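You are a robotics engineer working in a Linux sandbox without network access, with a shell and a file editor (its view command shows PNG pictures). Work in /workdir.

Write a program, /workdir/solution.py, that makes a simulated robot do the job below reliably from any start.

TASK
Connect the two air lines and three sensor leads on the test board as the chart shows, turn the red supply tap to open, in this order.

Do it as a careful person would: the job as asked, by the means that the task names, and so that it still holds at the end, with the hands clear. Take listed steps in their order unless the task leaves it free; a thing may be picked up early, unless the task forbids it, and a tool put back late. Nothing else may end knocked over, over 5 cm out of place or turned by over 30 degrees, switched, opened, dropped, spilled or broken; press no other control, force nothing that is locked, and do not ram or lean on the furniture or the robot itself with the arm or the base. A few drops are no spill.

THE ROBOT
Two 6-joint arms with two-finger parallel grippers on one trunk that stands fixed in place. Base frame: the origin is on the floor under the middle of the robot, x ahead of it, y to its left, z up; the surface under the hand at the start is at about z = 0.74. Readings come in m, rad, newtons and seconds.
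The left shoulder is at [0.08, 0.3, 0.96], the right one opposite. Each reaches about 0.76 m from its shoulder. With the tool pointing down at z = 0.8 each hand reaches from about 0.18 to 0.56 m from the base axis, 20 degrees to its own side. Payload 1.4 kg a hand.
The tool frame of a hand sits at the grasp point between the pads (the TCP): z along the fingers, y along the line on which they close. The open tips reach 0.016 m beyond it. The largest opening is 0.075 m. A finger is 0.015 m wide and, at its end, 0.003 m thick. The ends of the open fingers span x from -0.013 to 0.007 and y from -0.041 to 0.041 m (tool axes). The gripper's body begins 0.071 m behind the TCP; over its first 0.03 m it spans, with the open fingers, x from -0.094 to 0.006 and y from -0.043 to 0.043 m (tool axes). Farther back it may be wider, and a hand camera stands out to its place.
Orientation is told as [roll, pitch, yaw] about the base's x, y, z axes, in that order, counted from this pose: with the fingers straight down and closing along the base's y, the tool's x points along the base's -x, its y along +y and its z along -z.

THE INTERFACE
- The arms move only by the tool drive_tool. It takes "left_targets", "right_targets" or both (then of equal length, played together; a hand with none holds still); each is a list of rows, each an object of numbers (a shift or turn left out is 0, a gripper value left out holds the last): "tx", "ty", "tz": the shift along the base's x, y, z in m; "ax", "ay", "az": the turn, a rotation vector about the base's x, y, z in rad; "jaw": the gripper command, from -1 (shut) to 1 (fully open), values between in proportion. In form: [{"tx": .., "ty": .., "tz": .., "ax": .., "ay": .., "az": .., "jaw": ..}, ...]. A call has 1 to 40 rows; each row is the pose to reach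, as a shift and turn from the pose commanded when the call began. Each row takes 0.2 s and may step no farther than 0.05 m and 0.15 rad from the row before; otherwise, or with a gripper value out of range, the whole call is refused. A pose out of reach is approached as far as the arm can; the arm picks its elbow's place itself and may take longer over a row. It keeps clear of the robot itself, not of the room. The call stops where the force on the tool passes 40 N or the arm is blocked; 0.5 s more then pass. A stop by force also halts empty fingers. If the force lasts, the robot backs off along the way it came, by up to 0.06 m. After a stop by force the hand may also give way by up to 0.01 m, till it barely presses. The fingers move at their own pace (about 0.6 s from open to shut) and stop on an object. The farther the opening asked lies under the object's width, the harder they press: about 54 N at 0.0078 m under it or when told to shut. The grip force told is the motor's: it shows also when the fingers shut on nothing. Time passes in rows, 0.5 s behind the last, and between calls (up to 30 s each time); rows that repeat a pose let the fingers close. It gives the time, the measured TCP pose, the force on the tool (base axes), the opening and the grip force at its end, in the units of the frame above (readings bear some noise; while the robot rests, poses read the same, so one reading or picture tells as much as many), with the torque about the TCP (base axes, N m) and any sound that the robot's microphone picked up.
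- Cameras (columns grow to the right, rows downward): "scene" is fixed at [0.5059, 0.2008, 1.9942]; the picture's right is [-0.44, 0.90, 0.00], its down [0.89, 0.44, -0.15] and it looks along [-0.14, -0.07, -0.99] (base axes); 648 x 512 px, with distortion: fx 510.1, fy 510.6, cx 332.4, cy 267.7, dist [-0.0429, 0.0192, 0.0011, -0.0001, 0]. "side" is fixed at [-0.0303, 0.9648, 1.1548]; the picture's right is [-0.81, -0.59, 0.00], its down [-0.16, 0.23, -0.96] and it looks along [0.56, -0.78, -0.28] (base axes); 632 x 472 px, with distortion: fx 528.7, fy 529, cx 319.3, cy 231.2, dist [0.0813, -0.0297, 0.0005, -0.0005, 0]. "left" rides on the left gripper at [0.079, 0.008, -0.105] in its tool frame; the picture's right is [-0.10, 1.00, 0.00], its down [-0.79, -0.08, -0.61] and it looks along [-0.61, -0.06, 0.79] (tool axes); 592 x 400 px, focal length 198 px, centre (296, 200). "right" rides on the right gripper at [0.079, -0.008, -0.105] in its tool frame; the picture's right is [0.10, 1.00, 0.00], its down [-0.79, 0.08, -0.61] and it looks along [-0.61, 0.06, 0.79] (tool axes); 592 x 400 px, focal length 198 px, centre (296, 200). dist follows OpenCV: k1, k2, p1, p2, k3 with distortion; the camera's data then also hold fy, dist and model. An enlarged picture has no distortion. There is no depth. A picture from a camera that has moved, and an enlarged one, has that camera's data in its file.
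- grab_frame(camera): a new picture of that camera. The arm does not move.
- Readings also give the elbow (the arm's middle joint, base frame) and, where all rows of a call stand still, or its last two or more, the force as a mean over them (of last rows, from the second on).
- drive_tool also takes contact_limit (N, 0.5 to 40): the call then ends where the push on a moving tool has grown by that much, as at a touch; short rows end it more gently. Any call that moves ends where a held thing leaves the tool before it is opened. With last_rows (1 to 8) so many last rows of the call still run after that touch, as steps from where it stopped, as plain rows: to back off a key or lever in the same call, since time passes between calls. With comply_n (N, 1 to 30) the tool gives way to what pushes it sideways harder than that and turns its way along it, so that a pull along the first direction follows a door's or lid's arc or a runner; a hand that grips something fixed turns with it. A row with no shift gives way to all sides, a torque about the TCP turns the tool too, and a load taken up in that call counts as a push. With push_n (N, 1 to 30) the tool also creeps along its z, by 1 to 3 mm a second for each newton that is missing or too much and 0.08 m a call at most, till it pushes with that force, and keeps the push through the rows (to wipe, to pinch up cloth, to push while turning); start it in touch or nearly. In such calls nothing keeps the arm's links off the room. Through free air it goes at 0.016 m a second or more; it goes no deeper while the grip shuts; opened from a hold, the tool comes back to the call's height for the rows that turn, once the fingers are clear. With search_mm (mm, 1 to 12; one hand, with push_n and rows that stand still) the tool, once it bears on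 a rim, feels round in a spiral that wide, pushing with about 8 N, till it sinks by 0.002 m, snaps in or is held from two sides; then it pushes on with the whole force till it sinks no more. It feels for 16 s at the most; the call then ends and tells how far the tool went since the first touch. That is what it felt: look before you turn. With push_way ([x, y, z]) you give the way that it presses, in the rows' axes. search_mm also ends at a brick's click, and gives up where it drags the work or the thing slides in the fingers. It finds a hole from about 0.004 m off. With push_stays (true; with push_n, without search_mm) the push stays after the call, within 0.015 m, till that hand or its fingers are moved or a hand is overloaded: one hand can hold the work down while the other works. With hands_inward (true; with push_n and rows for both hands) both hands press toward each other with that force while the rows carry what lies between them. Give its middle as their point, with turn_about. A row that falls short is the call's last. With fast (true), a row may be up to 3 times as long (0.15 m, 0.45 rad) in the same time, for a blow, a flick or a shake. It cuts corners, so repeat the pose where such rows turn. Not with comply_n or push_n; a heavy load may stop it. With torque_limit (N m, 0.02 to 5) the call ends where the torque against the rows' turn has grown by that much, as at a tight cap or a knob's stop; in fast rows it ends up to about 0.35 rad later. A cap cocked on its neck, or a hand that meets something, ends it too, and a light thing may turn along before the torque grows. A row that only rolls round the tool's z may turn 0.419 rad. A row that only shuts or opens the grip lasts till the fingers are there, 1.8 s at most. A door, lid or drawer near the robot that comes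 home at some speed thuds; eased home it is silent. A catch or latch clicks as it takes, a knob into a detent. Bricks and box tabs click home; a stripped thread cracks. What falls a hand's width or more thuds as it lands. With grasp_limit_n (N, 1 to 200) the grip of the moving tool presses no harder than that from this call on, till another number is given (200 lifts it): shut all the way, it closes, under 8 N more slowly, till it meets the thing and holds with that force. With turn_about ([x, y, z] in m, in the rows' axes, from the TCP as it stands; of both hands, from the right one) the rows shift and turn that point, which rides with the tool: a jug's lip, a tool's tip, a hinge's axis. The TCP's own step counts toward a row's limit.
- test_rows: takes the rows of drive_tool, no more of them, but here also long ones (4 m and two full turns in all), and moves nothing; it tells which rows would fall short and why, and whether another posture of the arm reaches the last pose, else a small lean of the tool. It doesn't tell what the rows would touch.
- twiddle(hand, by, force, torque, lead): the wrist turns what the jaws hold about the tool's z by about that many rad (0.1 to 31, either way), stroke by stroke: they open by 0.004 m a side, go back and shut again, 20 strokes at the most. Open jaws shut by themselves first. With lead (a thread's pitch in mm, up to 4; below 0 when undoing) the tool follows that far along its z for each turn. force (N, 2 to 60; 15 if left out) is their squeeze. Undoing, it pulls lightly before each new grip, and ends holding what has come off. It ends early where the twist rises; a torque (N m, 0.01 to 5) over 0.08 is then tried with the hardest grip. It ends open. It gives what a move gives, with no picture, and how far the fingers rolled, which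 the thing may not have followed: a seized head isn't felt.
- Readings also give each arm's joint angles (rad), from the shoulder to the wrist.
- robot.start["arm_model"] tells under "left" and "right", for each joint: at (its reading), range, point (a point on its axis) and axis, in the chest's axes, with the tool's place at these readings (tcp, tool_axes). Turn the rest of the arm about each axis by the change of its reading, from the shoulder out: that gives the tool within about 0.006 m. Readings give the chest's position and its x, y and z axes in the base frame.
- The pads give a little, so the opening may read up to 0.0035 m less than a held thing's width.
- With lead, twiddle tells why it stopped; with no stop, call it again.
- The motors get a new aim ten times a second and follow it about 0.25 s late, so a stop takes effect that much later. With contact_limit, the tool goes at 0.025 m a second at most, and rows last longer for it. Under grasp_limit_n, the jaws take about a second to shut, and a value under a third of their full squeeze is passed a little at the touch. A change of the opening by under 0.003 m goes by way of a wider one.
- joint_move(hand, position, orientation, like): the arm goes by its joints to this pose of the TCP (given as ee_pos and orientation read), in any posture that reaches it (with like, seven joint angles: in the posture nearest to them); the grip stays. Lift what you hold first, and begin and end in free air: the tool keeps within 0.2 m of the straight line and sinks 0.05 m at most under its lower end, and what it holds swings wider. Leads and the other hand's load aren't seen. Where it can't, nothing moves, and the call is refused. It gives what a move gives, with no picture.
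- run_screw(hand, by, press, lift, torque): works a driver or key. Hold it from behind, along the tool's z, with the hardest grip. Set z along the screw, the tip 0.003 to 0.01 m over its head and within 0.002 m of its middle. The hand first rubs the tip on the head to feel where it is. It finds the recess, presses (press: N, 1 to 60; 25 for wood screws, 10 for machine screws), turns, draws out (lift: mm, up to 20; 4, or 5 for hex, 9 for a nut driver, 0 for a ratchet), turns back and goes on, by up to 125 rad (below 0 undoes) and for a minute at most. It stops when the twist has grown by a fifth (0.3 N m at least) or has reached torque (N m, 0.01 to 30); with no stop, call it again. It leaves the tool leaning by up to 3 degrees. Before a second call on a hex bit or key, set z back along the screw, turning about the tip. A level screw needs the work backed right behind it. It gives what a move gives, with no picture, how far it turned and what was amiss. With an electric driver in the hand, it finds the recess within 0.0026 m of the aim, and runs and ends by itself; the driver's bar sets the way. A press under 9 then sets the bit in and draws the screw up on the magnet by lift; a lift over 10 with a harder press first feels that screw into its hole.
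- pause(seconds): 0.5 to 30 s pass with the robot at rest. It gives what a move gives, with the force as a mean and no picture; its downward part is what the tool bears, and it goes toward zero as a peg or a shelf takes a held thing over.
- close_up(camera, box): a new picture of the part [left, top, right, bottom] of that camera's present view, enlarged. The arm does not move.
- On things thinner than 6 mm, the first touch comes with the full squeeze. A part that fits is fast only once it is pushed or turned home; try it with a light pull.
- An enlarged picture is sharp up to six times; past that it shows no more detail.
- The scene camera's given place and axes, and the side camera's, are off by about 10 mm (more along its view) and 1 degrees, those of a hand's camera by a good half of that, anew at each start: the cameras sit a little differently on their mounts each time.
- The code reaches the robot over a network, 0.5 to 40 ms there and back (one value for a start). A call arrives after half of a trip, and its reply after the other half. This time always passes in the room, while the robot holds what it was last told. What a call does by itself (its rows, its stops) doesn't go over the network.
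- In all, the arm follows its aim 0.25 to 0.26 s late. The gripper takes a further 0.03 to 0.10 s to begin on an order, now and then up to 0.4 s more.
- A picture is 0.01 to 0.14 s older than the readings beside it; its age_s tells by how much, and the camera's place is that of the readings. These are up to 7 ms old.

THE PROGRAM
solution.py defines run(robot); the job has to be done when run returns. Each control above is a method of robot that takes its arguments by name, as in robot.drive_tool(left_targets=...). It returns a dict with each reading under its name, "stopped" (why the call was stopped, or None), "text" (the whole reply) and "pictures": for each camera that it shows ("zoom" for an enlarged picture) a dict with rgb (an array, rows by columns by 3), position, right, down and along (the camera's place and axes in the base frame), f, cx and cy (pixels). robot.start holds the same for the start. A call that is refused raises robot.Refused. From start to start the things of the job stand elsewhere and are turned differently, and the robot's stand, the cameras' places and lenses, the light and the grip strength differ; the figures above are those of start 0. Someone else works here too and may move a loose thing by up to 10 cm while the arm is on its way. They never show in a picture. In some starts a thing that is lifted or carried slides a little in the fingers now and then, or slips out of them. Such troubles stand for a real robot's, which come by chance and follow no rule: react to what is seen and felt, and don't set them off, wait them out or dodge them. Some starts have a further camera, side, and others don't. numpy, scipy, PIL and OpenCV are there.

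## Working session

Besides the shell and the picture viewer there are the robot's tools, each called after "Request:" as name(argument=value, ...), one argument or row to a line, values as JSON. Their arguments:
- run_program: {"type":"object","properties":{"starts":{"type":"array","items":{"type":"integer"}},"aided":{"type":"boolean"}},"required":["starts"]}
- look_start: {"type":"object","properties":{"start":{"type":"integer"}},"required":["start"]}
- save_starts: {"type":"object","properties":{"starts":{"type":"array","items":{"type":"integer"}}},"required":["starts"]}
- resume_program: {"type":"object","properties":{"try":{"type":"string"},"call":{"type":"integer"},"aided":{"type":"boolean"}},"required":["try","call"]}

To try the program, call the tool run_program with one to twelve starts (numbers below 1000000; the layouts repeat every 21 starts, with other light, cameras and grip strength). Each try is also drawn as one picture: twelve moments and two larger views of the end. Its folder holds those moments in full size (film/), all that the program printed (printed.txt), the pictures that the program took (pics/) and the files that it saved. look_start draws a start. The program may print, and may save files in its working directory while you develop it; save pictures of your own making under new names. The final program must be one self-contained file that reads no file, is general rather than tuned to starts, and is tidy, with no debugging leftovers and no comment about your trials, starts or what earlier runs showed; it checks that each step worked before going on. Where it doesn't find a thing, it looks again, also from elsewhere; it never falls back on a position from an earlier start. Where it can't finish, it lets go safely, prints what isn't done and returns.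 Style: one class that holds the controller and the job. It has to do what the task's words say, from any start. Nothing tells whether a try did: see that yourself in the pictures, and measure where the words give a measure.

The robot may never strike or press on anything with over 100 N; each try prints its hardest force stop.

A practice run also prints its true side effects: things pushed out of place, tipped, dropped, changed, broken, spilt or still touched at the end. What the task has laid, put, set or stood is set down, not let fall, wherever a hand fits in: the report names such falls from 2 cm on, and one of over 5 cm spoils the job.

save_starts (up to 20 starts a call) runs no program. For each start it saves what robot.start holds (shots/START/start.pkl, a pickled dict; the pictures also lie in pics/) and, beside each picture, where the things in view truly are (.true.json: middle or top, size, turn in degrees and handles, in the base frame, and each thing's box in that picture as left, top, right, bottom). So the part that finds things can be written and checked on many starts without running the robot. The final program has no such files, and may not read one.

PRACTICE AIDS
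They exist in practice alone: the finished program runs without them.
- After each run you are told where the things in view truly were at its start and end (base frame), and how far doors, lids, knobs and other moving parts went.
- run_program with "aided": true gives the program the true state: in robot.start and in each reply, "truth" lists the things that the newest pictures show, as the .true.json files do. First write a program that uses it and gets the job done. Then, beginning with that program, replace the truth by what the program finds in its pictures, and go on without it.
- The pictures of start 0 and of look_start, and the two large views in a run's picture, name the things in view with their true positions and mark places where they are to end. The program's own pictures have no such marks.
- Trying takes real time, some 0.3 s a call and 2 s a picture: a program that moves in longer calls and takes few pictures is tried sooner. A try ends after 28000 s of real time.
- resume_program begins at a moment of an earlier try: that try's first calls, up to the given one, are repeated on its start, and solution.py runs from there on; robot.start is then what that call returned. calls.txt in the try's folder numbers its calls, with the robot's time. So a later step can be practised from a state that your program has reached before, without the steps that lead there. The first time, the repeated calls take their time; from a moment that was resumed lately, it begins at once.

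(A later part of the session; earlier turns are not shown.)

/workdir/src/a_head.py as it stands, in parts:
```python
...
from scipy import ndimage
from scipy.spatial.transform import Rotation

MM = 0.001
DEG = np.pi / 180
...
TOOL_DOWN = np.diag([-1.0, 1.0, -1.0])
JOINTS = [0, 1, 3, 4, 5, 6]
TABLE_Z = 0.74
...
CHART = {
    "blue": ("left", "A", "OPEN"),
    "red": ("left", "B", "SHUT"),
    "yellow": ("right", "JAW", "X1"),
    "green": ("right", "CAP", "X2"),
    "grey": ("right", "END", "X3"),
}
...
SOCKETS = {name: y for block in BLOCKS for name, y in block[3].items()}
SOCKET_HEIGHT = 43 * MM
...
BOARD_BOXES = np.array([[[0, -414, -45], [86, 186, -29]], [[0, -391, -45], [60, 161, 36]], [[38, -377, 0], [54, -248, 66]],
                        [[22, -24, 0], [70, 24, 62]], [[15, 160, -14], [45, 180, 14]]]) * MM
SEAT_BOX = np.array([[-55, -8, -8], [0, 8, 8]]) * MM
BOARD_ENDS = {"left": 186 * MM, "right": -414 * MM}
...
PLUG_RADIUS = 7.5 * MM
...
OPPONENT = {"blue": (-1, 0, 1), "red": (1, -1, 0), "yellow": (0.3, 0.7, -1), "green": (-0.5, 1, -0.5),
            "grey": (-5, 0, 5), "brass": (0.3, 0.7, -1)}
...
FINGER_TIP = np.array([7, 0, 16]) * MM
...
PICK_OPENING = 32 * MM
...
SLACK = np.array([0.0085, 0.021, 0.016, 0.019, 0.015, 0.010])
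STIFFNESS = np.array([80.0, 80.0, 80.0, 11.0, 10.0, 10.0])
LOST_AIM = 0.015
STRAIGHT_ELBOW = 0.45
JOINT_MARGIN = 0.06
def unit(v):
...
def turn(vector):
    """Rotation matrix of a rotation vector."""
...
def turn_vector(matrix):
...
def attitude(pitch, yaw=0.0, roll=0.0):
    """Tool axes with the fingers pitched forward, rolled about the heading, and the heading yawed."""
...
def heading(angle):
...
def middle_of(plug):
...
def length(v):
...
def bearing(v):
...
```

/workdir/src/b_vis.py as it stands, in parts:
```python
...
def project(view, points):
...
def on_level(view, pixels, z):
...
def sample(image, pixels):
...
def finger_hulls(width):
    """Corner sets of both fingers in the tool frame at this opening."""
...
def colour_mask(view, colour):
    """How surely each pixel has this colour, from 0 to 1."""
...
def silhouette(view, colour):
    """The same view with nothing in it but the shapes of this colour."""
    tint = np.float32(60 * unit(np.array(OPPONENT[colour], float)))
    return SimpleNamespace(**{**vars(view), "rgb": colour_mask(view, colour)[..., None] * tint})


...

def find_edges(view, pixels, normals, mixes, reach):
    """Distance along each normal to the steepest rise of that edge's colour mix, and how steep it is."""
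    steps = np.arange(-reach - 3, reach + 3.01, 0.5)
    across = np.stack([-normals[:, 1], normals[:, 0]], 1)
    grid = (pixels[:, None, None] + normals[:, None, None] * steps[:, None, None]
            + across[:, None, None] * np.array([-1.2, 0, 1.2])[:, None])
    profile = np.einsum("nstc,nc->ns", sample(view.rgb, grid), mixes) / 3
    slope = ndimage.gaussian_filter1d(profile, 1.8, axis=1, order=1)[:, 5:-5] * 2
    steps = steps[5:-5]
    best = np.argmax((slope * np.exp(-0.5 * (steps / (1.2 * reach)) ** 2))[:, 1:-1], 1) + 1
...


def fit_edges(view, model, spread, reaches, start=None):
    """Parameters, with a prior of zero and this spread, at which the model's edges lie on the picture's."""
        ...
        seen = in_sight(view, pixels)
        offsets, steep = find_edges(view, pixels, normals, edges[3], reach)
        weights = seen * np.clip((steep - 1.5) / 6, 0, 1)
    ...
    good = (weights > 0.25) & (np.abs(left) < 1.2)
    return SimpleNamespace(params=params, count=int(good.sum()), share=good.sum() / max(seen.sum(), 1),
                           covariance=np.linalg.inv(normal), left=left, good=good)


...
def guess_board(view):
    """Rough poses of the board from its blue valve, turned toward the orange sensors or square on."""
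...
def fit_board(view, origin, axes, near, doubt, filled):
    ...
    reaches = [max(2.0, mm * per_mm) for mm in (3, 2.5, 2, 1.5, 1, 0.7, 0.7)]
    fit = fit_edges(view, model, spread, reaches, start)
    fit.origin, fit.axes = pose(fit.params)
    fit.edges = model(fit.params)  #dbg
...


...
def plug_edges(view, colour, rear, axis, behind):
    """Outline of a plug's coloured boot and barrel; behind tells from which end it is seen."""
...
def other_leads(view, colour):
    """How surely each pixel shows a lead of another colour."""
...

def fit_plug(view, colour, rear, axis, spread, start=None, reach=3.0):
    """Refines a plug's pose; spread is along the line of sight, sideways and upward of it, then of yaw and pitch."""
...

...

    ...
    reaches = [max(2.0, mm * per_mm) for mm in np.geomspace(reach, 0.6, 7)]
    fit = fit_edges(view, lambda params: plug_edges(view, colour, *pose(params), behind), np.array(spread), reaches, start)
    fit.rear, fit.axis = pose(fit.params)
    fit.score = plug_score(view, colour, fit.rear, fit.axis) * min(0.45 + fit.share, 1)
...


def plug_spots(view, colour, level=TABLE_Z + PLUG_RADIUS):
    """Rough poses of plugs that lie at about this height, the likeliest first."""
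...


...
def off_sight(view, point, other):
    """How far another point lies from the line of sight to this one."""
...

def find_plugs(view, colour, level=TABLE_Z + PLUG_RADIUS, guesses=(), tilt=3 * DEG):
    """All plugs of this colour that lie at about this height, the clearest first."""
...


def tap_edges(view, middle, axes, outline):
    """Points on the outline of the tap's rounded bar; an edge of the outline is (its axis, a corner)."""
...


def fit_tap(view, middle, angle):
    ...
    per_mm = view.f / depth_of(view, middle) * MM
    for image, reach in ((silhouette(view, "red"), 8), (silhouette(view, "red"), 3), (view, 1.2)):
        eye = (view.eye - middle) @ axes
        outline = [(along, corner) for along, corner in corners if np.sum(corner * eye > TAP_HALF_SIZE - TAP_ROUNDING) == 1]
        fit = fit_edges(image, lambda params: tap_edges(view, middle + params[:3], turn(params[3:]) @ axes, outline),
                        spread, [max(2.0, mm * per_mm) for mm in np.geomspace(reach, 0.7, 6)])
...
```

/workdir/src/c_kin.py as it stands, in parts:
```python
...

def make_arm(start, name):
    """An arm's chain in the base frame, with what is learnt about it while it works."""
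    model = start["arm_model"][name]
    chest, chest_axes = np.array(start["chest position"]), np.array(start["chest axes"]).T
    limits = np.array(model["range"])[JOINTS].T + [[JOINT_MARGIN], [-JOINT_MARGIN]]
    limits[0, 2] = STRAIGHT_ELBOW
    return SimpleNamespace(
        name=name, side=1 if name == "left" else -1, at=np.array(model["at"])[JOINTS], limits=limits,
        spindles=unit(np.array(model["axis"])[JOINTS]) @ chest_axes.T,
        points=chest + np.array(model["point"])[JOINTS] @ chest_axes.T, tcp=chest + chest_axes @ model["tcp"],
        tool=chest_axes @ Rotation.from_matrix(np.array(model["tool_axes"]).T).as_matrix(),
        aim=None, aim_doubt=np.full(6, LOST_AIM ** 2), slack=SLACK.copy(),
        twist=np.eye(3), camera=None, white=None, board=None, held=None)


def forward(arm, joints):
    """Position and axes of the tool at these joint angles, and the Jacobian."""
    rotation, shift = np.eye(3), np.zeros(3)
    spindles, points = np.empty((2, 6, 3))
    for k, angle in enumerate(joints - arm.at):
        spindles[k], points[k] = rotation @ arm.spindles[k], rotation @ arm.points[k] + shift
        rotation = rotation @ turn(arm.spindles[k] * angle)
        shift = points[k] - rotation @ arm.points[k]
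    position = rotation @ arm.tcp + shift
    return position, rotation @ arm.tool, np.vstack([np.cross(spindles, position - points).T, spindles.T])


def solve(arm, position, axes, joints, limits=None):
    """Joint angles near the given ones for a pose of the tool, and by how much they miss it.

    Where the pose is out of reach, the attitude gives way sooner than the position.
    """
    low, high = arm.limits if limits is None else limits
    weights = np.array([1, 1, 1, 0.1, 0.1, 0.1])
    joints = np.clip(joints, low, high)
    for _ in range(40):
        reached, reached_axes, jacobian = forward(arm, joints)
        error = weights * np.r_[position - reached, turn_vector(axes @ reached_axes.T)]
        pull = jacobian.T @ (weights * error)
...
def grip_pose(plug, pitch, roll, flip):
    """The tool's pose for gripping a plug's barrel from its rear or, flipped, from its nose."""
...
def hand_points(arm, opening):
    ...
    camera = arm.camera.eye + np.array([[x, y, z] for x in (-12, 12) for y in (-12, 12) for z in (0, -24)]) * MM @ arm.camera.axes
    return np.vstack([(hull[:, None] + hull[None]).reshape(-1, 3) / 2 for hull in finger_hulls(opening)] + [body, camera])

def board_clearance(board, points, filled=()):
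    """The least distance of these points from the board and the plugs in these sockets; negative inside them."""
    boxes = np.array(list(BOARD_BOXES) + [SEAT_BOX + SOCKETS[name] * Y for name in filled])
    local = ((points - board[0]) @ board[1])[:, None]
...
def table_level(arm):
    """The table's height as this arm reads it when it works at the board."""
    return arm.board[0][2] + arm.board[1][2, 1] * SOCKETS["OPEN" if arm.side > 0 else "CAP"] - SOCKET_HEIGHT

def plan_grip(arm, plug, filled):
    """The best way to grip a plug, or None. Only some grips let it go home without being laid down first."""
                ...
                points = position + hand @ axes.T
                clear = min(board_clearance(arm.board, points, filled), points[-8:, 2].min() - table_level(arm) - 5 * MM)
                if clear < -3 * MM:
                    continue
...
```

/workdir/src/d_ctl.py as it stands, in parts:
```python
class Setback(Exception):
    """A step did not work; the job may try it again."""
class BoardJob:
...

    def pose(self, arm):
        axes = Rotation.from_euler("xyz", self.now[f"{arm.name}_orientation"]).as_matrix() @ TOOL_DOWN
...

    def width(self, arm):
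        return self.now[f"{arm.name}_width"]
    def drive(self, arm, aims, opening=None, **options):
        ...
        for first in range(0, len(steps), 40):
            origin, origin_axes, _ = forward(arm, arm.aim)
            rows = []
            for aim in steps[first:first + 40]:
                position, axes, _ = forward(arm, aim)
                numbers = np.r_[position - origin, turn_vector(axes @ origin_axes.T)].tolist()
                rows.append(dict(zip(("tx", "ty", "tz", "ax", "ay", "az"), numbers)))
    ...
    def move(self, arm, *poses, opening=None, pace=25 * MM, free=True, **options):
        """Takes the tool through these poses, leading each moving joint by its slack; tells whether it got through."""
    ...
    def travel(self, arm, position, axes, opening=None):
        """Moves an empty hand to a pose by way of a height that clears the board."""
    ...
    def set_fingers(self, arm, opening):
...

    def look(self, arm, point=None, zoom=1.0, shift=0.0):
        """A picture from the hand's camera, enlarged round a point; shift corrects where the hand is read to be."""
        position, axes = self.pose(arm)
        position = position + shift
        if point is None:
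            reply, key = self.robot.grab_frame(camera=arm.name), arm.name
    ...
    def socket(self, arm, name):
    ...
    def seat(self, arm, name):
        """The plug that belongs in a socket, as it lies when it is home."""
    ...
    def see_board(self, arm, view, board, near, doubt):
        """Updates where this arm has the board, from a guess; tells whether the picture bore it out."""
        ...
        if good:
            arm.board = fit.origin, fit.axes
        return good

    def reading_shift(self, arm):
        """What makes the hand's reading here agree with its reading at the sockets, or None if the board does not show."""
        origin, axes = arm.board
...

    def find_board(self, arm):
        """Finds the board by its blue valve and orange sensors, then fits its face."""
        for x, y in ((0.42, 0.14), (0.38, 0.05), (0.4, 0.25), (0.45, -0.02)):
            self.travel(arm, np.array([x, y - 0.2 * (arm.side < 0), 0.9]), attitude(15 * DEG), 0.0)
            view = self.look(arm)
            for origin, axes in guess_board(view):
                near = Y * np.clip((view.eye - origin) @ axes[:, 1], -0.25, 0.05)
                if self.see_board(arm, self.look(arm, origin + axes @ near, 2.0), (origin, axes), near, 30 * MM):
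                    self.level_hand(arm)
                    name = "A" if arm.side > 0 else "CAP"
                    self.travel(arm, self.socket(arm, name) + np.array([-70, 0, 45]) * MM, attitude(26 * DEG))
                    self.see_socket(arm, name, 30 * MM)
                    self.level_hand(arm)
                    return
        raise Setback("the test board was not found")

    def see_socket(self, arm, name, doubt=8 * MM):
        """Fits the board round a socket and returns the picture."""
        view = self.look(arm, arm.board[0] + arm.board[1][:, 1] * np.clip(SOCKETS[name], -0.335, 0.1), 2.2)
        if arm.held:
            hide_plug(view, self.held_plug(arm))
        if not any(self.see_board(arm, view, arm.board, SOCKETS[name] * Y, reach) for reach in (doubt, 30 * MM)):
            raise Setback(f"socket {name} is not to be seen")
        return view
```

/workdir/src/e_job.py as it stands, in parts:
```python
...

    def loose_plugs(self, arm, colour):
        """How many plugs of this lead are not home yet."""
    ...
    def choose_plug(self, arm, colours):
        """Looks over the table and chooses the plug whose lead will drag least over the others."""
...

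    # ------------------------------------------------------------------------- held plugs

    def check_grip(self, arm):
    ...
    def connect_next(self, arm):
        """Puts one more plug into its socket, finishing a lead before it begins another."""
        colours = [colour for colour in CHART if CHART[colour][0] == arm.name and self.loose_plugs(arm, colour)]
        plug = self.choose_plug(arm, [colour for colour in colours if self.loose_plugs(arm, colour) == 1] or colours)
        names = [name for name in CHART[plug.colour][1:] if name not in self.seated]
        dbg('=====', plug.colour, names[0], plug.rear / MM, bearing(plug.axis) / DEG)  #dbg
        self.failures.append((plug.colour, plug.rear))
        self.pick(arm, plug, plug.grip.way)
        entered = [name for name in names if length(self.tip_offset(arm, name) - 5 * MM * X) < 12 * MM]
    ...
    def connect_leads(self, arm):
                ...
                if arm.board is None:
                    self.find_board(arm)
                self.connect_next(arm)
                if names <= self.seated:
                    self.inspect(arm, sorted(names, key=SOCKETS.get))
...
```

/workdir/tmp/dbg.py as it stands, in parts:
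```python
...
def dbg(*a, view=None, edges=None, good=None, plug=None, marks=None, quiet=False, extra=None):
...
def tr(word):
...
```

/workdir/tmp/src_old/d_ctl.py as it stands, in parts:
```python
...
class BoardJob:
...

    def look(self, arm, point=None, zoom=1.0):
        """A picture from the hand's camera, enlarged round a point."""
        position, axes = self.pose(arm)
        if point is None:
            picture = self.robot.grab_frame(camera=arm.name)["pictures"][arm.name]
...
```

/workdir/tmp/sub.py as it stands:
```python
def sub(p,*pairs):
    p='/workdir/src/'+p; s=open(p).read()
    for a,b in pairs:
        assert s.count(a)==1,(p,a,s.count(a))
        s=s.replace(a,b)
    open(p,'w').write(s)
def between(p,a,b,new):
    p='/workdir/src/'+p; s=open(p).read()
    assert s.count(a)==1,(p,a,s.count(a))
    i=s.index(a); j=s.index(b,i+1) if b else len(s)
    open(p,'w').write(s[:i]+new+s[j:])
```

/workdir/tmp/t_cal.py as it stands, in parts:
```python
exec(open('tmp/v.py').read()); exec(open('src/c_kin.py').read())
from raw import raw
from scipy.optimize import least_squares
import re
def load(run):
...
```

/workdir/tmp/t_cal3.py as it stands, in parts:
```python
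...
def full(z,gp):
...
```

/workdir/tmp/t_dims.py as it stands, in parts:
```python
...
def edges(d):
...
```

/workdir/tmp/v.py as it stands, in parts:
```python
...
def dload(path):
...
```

View /workdir/tmp/m.png

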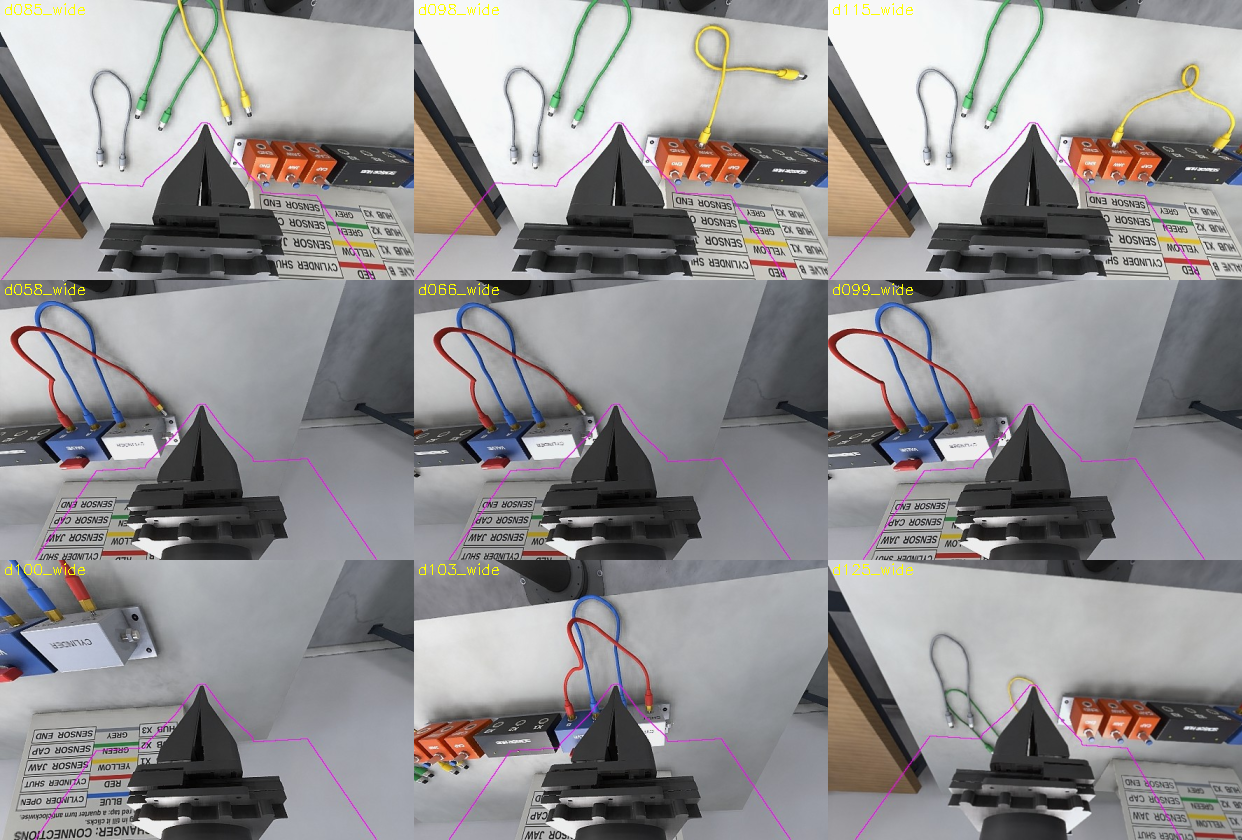

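```bash
cd /workdir && cat > tmp/e.py <<'E'
exec(open('tmp/sub.py').read())
sub('a_head.py',('from scipy.spatial.transform','from scipy.optimize import least_squares\nfrom scipy.spatial.transform'),
('"JAW", "X1"','"X1", "JAW"'),('"CAP", "X2"','"X2", "CAP"'),('"END", "X3"','"X3", "END"'),
('SEAT_BOX = np.array([[-55, -8, -8], [0, 8, 8]]) * MM','SEAT_BOXES = np.array([[[-50, -8, -8], [0, 8, 8]], [[-70, -12, -12], [-50, 12, 3]]]) * MM'),
('LOST_AIM = 0.015','''# How far the joints' zeros, the tool's attitude and the board's pose may be from what is first taken for them.
DOUBTS = np.array([0.01, 0.01, 0.01, 0.04, 0.04, 0.04, 0.03, 0.03, 0.03, 0.1, 0.1, 0.005, 0.1])
LOST_AIM = 0.015'''))
sub('b_vis.py',
('''    """The same view with nothing in it but the shapes of this colour."""
    tint = np.float32(60 * unit(np.array(OPPONENT[colour], float)))
    return SimpleNamespace(**{**vars(view), "rgb": colour_mask(view, colour)[..., None] * tint})
''','''    """The picture with nothing in it but the shapes of this colour."""
    return colour_mask(view, colour)[..., None] * np.float32(60 * unit(np.array(OPPONENT[colour], float)))
'''),
('def find_edges(view, pixels','def find_edges(image, pixels'),('sample(view.rgb, grid), mixes)','sample(image, grid), mixes)'),
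('def fit_edges(view, model, spread, reaches, start=None):','def fit_edges(view, image, model, spread, reaches, start=None):'),
('find_edges(view, pixels, normals, edges[3], reach)','find_edges(image, pixels, normals, edges[3], reach)'),
('fit_edges(view, model, spread, reaches, start)\n    fit.origin','fit_edges(view, view.rgb, model, spread, reaches, start)\n    fit.origin'),
('spread, start=None, reach=3.0):','spread, start=None, reach=3.0, image=None):'),
('''    fit = fit_edges(view, lambda params: plug_edges(view, colour, *pose(params), behind), np.array(spread), reaches, start)
''','''    fit = fit_edges(view, view.rgb if image is None else image, lambda params: plug_edges(view, colour, *pose(params), behind),
                    np.array(spread), reaches, start)
'''),
('(view, 1.2)):','(view.rgb, 1.2)):'),('fit = fit_edges(image, lambda params: tap_edges','fit = fit_edges(view, image, lambda params: tap_edges'),
('def plug_spots(view, colour, level=TABLE_Z + PLUG_RADIUS):','def plug_spots(view, colour, level):'),
('''count=int(good.sum()), share=good.sum() / max(seen.sum(), 1),
                           covariance=np.linalg.inv(normal), left=left, good=good)''','''count=int(good.sum()), share=good.sum() / max(seen.sum(), 1),
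                           left=left, good=good,  #dbg
                           )'''),
)
between('b_vis.py','def find_plugs(','def tap_edges','''def refine_plug(view, colour, rear, axis, floor, doubt):
    """Fits a plug that is about here, first to its silhouette; its axis cannot lie lower than floor."""
    spread = np.array([doubt, 15 * MM, 15 * MM, 15 * DEG, 6 * DEG])
    for _ in range(2):
        rough = fit_plug(view, colour, rear, axis, spread, None, 3.0, silhouette(view, colour))
        plug = max(rough, fit_plug(view, colour, rear, axis, spread, rough.params, 1.5), key=lambda fit: fit.score + 0.1 * (fit is not rough))
        if middle_of(plug)[2] > floor - 5 * MM:
            break
        axis = heading(bearing(plug.axis))
        rear = on_level(view, project(view, middle_of(plug)), floor) - 11 * MM * axis
        spread[0] = 1.5 * MM
    return plug


def find_plugs(view, colour, floor, known=None):
    """All plugs of this colour that lie on the table or at the height of a known one, the clearest first."""
    guesses = plug_spots(view, colour, known.rear[2]) + [(known.rear, known.axis)] if known else plug_spots(view, colour, floor)
    kept = []
    for plug in sorted((refine_plug(view, colour, *guess, floor, 10 * MM) for guess in guesses), key=lambda fit: -fit.score):
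        if plug.score > 0.5 and all(off_sight(view, middle_of(plug), middle_of(other)) > 11 * MM for other in kept):
            kept.append(plug)
    return kept


def clutter(view, colour, middle, axis, radius, opening):
    """The share of the table that leads cover where the fingers come down on the worse side of a round thing."""
    side = unit(np.cross(Z, axis))
    spots = np.array([[middle + along * axis + sign * aside * side + (2.5 * MM - radius) * Z
                       for along in np.arange(-10, 11, 2.5) * MM for aside in np.linspace(radius + 3 * MM, opening / 2 + 4 * MM, 5)]
                      for sign in (1, -1)])
    return sample(np.maximum(colour_mask(view, colour), other_leads(view, colour)), project(view, spots)).mean(1).max()


''')
between('c_kin.py','def make_arm(','def forward','''def make_arm(start, name):
    """An arm's chain in the base frame, as its motors have it and as it truly is, with what is learnt while it works."""
    model = start["arm_model"][name]
    chest, chest_axes = np.array(start["chest position"]), np.array(start["chest axes"]).T
    limits = np.array(model["range"])[JOINTS].T + [[JOINT_MARGIN], [-JOINT_MARGIN]]
    limits[0, 2] = STRAIGHT_ELBOW
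    motors = SimpleNamespace(
        at=np.array(model["at"])[JOINTS], limits=limits, spindles=unit(np.array(model["axis"])[JOINTS]) @ chest_axes.T,
        points=chest + np.array(model["point"])[JOINTS] @ chest_axes.T, tcp=chest + chest_axes @ model["tcp"],
        tool=chest_axes @ Rotation.from_matrix(np.array(model["tool_axes"]).T).as_matrix())
    return SimpleNamespace(**vars(motors), motors=motors, name=name, side=1 if name == "left" else -1,
                           aim=None, aim_doubt=np.full(6, LOST_AIM ** 2), slack=SLACK.copy(),
                           camera=None, white=None, sightings=[], board=None, held=None)


def correct_arm(arm):
    """Finds the joints' true zeros, the tool's true attitude and the board's pose from all sightings of the board."""
    def adopt(errors):
        arm.at, arm.tool = arm.motors.at - errors[:6], arm.motors.tool @ turn(errors[6:9])
        arm.tcp = arm.motors.tcp + (arm.motors.tool - arm.tool) @ FINGER_TIP
        arm.board = first + errors[9:12], turn((yaw + errors[12]) * Z)

    def misfit(scaled):
        adopt(scaled * DOUBTS)
        (origin, axes), rows = arm.board, [scaled]
        for joints, near, point, seen_axes in arm.sightings:
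            position, hand, _ = forward(arm, joints)
            error = np.r_[(position + hand @ point - origin - axes @ near) / (1.5 * MM), turn_vector(hand @ seen_axes @ axes.T) / (0.4 * DEG)]
            rows.append(error / (1 + error @ error / 12) ** 0.25)
        return np.concatenate(rows)

    first, yaw = np.r_[arm.board[0][:2], TABLE_Z + SOCKET_HEIGHT], bearing(arm.board[1][:, 0])
    fit = least_squares(misfit, np.zeros(len(DOUBTS)), max_nfev=25)
    adopt(fit.x * DOUBTS)
    dbg('corrected', len(arm.sightings), fit.x[:9] * DOUBTS[:9] / DEG, arm.board[0] / MM, bearing(arm.board[1][:, 0]) / DEG, np.sqrt(np.mean(fit.fun[13:].reshape(-1, 6) ** 2, 0)), quiet=len(arm.sightings) > 7)  #dbg


''')
sub('c_kin.py',('''    return np.vstack([(hull[:, None] + hull[None]).reshape(-1, 3) / 2 for hull in finger_hulls(opening)] + [body, camera])''',
'''    fingers = np.vstack([(2 * hull[:, None] + hull[None]).reshape(-1, 3) / 3 for hull in finger_hulls(opening)])
    return np.vstack([fingers, body, camera])'''),
('list(BOARD_BOXES) + [SEAT_BOX + SOCKETS[name] * Y for name in filled])','list(BOARD_BOXES) + [box + SOCKETS[name] * Y for name in filled for box in SEAT_BOXES])'),
('''    """The table's height as this arm reads it when it works at the board."""
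    return arm.board[0][2] + arm.board[1][2, 1] * SOCKETS["OPEN" if arm.side > 0 else "CAP"] - SOCKET_HEIGHT''','''    return arm.board[0][2] - SOCKET_HEIGHT'''),
('''clear = min(board_clearance(arm.board, points, filled), points[-8:, 2].min() - table_level(arm) - 5 * MM)
                if clear < -3 * MM:''','''clear = min(board_clearance(arm.board, np.vstack([points, points + 25 * MM * Z]), filled),
                            points[-8:, 2].min() - table_level(arm) - 5 * MM)
                if clear < 0:'''),
)
between('d_ctl.py','    def pose(self, arm):','    def width(','''    def read_pose(self, arm):
        axes = Rotation.from_euler("xyz", self.now[f"{arm.name}_orientation"]).as_matrix() @ TOOL_DOWN
        return np.array(self.now[f"{arm.name}_ee_pos"]), axes

    def joints(self, arm):
        """The joint angles at which the motors' model has the tool where it is read."""
        read = np.array(self.now[f"{arm.name}_joint angles"])[JOINTS]
        return solve(arm.motors, *self.read_pose(arm), read, (read - 0.3, read + 0.3))[0]

    def pose(self, arm):
        """Where the tool truly is, as far as that has been learnt."""
        return forward(arm, self.joints(arm))[:2]

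''')
sub('d_ctl.py',('origin, origin_axes, _ = forward(arm, arm.aim)','origin, origin_axes, _ = forward(arm.motors, arm.aim)'),
('position, axes, _ = forward(arm, aim)\n','position, axes, _ = forward(arm.motors, aim)\n'),
(''', zoom=1.0, shift=0.0):
        """A picture from the hand's camera, enlarged round a point; shift corrects where the hand is read to be."""
        position, axes = self.pose(arm)
        position = position + shift
''',''', zoom=1.0):
        """A picture from the hand's camera, enlarged round a point."""
        position, axes = self.pose(arm)
'''),
('''            arm.board = fit.origin, fit.axes
''','''            arm.board = fit.origin, fit.axes
            joints, (position, axes) = self.joints(arm), self.pose(arm)
            if all(np.abs(joints - sighting[0]).max() > 0.1 for sighting in arm.sightings):
                arm.sightings.append((joints, near, (fit.origin + fit.axes @ near - position) @ axes, axes.T @ fit.axes))
'''))
between('d_ctl.py','    def reading_shift(','    def see_socket','''    def find_board(self, arm):
        """Finds the board by its blue valve and orange sensors, then fits its face."""
        for x, y in ((0.42, 0.14), (0.38, 0.05), (0.4, 0.25), (0.45, -0.02)):
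            self.travel(arm, np.array([x, y - 0.2 * (arm.side < 0), 0.9]), attitude(15 * DEG), 0.0)
            view = self.look(arm)
            for origin, axes in guess_board(view):
                near = Y * np.clip((view.eye - origin) @ axes[:, 1], -0.25, 0.05)
                if self.see_board(arm, self.look(arm, origin + axes @ near, 2.0), (origin, axes), near, 30 * MM):
                    return
        raise Setback("the test board was not found")

    def study_board(self, arm):
        """Looks at the board in several postures, which shows where the arm truly is in each."""
        inner, outer = ("A", "OPEN") if arm.side > 0 else ("X3", "JAW")
        for name, outward, above, pitch, yaw in ((inner, 0, 45, 26, 0), (inner, -50, 50, 26, 35), (inner, 0, 115, -5, 0),
                                                 (outer, 50, 115, 5, 0), (outer, 90, 45, 26, -40), (outer, 30, 45, 34, 0)):
            correct_arm(arm)
            place = self.socket(arm, name) + np.array([-70, arm.side * outward, above]) * MM
            self.travel(arm, place, attitude(pitch * DEG, arm.side * yaw * DEG), 60 * MM)
            view = self.look(arm, self.socket(arm, name), 2.2)
            self.see_board(arm, view, arm.board, SOCKETS[name] * Y, (30 if len(arm.sightings) < 3 else 15) * MM)
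        if len(arm.sightings) < 4:
            arm.sightings, arm.board = [], None
            raise Setback("the test board does not show clearly")

''')
between('e_job.py','    def loose_plugs(','    # ------------------------------------------------------------------------- held plugs','''    def loose_plugs(self, colour):
        """How many plugs of this lead are not home yet."""
        return sum(name not in self.seated for name in CHART[colour][1:])

    def is_seat(self, arm, view, colour, point, axis):
        """Whether something seen here is one of the plugs that are home."""
        seats = [self.seat(arm, name) for name in CHART[colour][1:] if name in self.seated]
        return any(off_sight(view, point, middle_of(seat)) < 14 * MM and axis @ seat.axis > 0.9 for seat in seats)

    def may_be_loose(self, arm, view, colour, point, axis):
        """Whether something seen here is neither a part of the board nor a plug that is home."""
        return (not self.is_seat(arm, view, colour, point, axis)
                and board_clearance(arm.board, np.linspace(view.eye, point, 80)) > -6 * MM)

    def viewpoints(self, arm):
        """Poses from which the camera sees the table round this arm's end of the board."""
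        x, y = arm.board[0][0], arm.board[0][1] + BOARD_ENDS[arm.name]
        spots = [(-0.06, 0.07, -6), (0.05, 0.09, 8), (-0.08, -0.1, -10), (-0.03, 0.2, 0), (0.05, -0.07, 6),
                 (-0.17, 0.12, -22), (-0.17, -0.16, -22), (-0.1, -0.28, -10), (0.06, 0.19, 14)]
        return [(np.array([x + ahead, y + arm.side * out, 0.91]), attitude(pitch * DEG)) for ahead, out, pitch in spots]

    def sight_loose(self, arm, colours, plugs):
        """Adds the loose plugs of these colours that the camera sees from here to the list."""
        wide, floor = self.look(arm), table_level(arm) + PLUG_RADIUS
        for colour in colours:
            done = [middle_of(plug) for plug in plugs if plug.colour == colour]
            looks = 0
            for rear, axis in plug_spots(wide, colour, floor):
                spot = rear + 11 * MM * axis
                if looks == 3 or sum(plug.colour == colour for plug in plugs) >= self.loose_plugs(colour):
                    break
                if any(off_sight(wide, spot, other) < 22 * MM for other in done) or not self.may_be_loose(arm, wide, colour, spot, axis):
                    continue
                view = self.look(arm, spot, 4.0)
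                done, looks = done + [spot], looks + 1
                for plug in find_plugs(view, colour, floor):
                    known = any(other.colour == colour and off_sight(view, middle_of(plug), middle_of(other)) < 14 * MM for other in plugs)
                    dbg('found', colour, plug.rear / MM, bearing(plug.axis) / DEG, plug.score, 'known' * known, 'not loose' * (not self.may_be_loose(arm, view, colour, middle_of(plug), plug.axis)), view=view, plug=plug, quiet=known)  #dbg
                    if plug.score > 0.62 and not known and self.may_be_loose(arm, view, colour, middle_of(plug), plug.axis):
                        plug.grip = plan_grip(arm, plug, self.seated)
                        plugs.append(plug)
                        done.append(middle_of(plug))
        dbg('wide', view=wide, quiet=True)  #dbg

    def survey(self, arm, colours):
        """Looks over the table for loose plugs; those whose leads will drag least over the others come first."""
        correct_arm(arm)
        plugs = []
        for count, pose in enumerate(self.viewpoints(arm), 1):
            self.travel(arm, *pose, 0.0)
            self.sight_loose(arm, colours, plugs)
            if len(plugs) >= sum(map(self.loose_plugs, colours)) or (count >= 3 and any(plug.grip for plug in plugs)):
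                break
        dbg('plans', count, [(p.colour, p.grip and (p.grip.cost, np.array(p.grip.way) / DEG)) for p in plugs], 'truth', [tr(c) for c in colours])  #dbg
        return sorted(plugs, key=lambda plug: (plug.grip.cost if plug.grip else 200) + 300 * (plug.rear[0] + arm.side * plug.rear[1])
                      + 40 * (1 - plug.score) + 30 * self.tries_at(plug))

    def tries_at(self, plug):
        """How often this plug has been tried in vain where it lies."""
        return sum(colour == plug.colour and length(place - plug.rear) < 25 * MM for colour, place in self.failures)

    def sight_plug(self, arm, plug, zoom, within):
        """Sees a loose plug afresh from where the hand is now."""
        view = self.look(arm, middle_of(plug), zoom)
        near = [other for other in find_plugs(view, plug.colour, table_level(arm) + PLUG_RADIUS, plug)
                if off_sight(view, other.rear, plug.rear) < within and other.axis @ plug.axis > 0.8
                and not self.is_seat(arm, view, plug.colour, middle_of(other), other.axis)]
        if not near:
            dbg('lost', tr(plug.colour), view=view, plug=plug)  #dbg
            raise Setback(f"the {plug.colour} plug is not where it was")
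        plug = min(near, key=lambda other: off_sight(view, other.rear, plug.rear) - 10 * MM * other.score)
        plug.clutter = clutter(view, plug.colour, middle_of(plug), plug.axis, PLUG_RADIUS, PICK_OPENING)
        dbg('sight', plug.rear / MM, bearing(plug.axis) / DEG, plug.axis[2] / DEG, plug.score, 'clutter', plug.clutter, view=view, plug=plug, quiet=zoom > 3)  #dbg
        return plug

    def hover(self, arm, plug):
        """Brings the open fingers over a plug and sees it from there."""
        position, axes = grip_pose(plug, *plug.grip.way)
        self.travel(arm, position + 45 * MM * Z, axes, PICK_OPENING)
        seen = self.sight_plug(arm, plug, 2.5, 35 * MM)
        seen.grip = plan_grip(arm, seen, self.seated)
        return seen

    def pick(self, arm, plug):
        """Closes in on a plug by sight and grips its barrel."""
        way = plug.grip.way
        position, axes = grip_pose(plug, *way)
        self.move(arm, (position + 18 * MM * Z, axes))
        plug = self.sight_plug(arm, plug, 4.0, 15 * MM)
        for _ in range(3):
            position, axes = grip_pose(plug, *way)
            self.move(arm, (position + 5 * MM * Z, axes), (position, axes), pace=8 * MM, free=False)
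            view = self.look(arm, middle_of(plug), 4.0)
            plug = refine_plug(view, plug.colour, plug.rear, plug.axis, table_level(arm) + PLUG_RADIUS, 1.5 * MM)
            if plug.score < 0.5:
                plug = self.sight_plug(arm, plug, 4.0, 15 * MM)
            miss = (self.pose(arm)[0] - grip_pose(plug, *way)[0]) @ turn(bearing(plug.axis) * Z)
            dbg('grip miss', miss / MM, plug.axis[2] / DEG, plug.score, plug.rear[2] / MM, np.array(self.now[arm.name + '_wrist_force']), view=view, plug=plug)  #dbg
            if np.all(np.abs(miss) < np.array([3.5, 3.5, 2]) * MM) or miss[2] > 10 * MM:
                break
        if length(miss) > 7 * MM:
            raise Setback(f"the fingers do not get round the {plug.colour} plug")
        self.set_fingers(arm, 0.0)
        position, axes = self.pose(arm)
        rear, axis = axes.T @ (plug.rear - position), axes.T @ plug.axis
        arm.held = SimpleNamespace(colour=plug.colour, rear=rear * [1, 0, 1], axis=unit(axis * [1, 0, 1]), lay=plug)
        self.check_grip(arm)

''')
sub('e_job.py',('''and self.loose_plugs(arm, colour)]
        plug = self.choose_plug(arm, [colour for colour in colours if self.loose_plugs(arm, colour) == 1] or colours)
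''','''and self.loose_plugs(colour)]
        plugs = self.survey(arm, [colour for colour in colours if self.loose_plugs(colour) == 1] or colours)
        for plug in [plug for plug in plugs if plug.grip]:
            plug = self.hover(arm, plug)
            if plug.grip and (plug.clutter < 0.1 or self.tries_at(plug)):
                break
            self.failures.append((plug.colour, plug.rear))
        else:
            raise Setback("no plug lies free")
'''),('self.pick(arm, plug, plug.grip.way)','self.pick(arm, plug)'),
('''                    self.find_board(arm)
''','''                    self.find_board(arm)
                    self.study_board(arm)
'''))
E
python3 tmp/e.py; ./build.sh dev; cat > tmp/t_clut.py <<'E'
exec(open('tmp/v.py').read())
import re
for run in sys.argv[1:]:
    out=[]
    for n in re.findall(r'^c\d+ t\d+<(\d+)> sight',open(run+'/log.txt').read(),re.M):
        d=dload(f'{run}/d{int(n):03d}.pkl'); v=d['v']; p=d['plug']; P=find_plugs(v,p.colour,p.rear[2]-2*MM,p); q=min(P,key=lambda o:length(o.rear-p.rear))
        out.append(f"{n}:{p.colour[:3]} {q.score:.2f} c{clutter(v,q.colour,middle_of(q),q.axis,PLUG_RADIUS,PICK_OPENING):.2f}")
    print(run,' | '.join(out))
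E
time python3 tmp/t_clut.py runs/016_start{0,1,2,4}
```

```text
1448 solution.py
runs/016_start0 11:blu 0.98 c0.05 | 27:blu 1.00 c0.00 | 43:red 1.00 c0.02 | 59:red 1.00 c0.00 | 67:red 1.00 c0.00 | 104:red 1.00 c0.57 | 131:yel 1.00 c0.00 | 146:yel 1.00 c0.00 | 166:gre 1.00 c0.00 | 179:gre 1.00 c0.00 | 215:gre 1.00 c0.45 | 232:gre 0.98 c0.00
runs/016_start1 10:blu 1.00 c0.50 | 41:blu 1.00 c0.00 | 56:red 1.00 c0.00 | 79:red 0.95 c0.57 | 91:red 0.86 c0.58 | 134:yel 1.00 c0.00 | 147:yel 1.00 c0.00 | 165:gre 0.99 c0.00 | 180:gre 1.00 c0.00 | 200:gre 1.00 c0.00 | 215:gre 1.00 c0.00
runs/016_start2 10:blu 1.00 c0.20 | 30:blu 1.00 c0.00 | 44:red 1.00 c0.00 | 64:red 1.00 c0.00 | 96:yel 1.00 c0.00 | 121:yel 0.94 c0.00 | 158:gre 0.96 c0.27 | 175:gre 0.92 c0.00 | 195:gre 0.79 c0.31 | 210:gre 0.88 c0.00 | 219:gre 0.98 c0.04 | 232:gre 0.96 c0.00
runs/016_start4 11:blu 1.00 c0.07 | 26:blu 1.00 c0.00 | 52:red 1.00 c0.00 | 78:red 1.00 c0.00 | 108:yel 1.00 c0.00 | 129:yel 1.00 c0.33 | 150:gre 0.96 c0.46 | 162:gre 1.00 c0.55 | 174:gre 1.00 c0.52 | 190:gre 0.96 c0.31 | 213:gre 0.96 c0.00 | 248:gre 0.98 c0.00 | 262:gre 1.00 c0.00 | 292:yel 0.77 c0.40 | 300:yel 1.00 c0.27 | 308:yel 0.85 c0.13 | 316:yel 1.00 c0.28 | 324:yel 0.88 c0.61
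real	0m20.689s
user	0m20.137s
sys	0m0.795s
```

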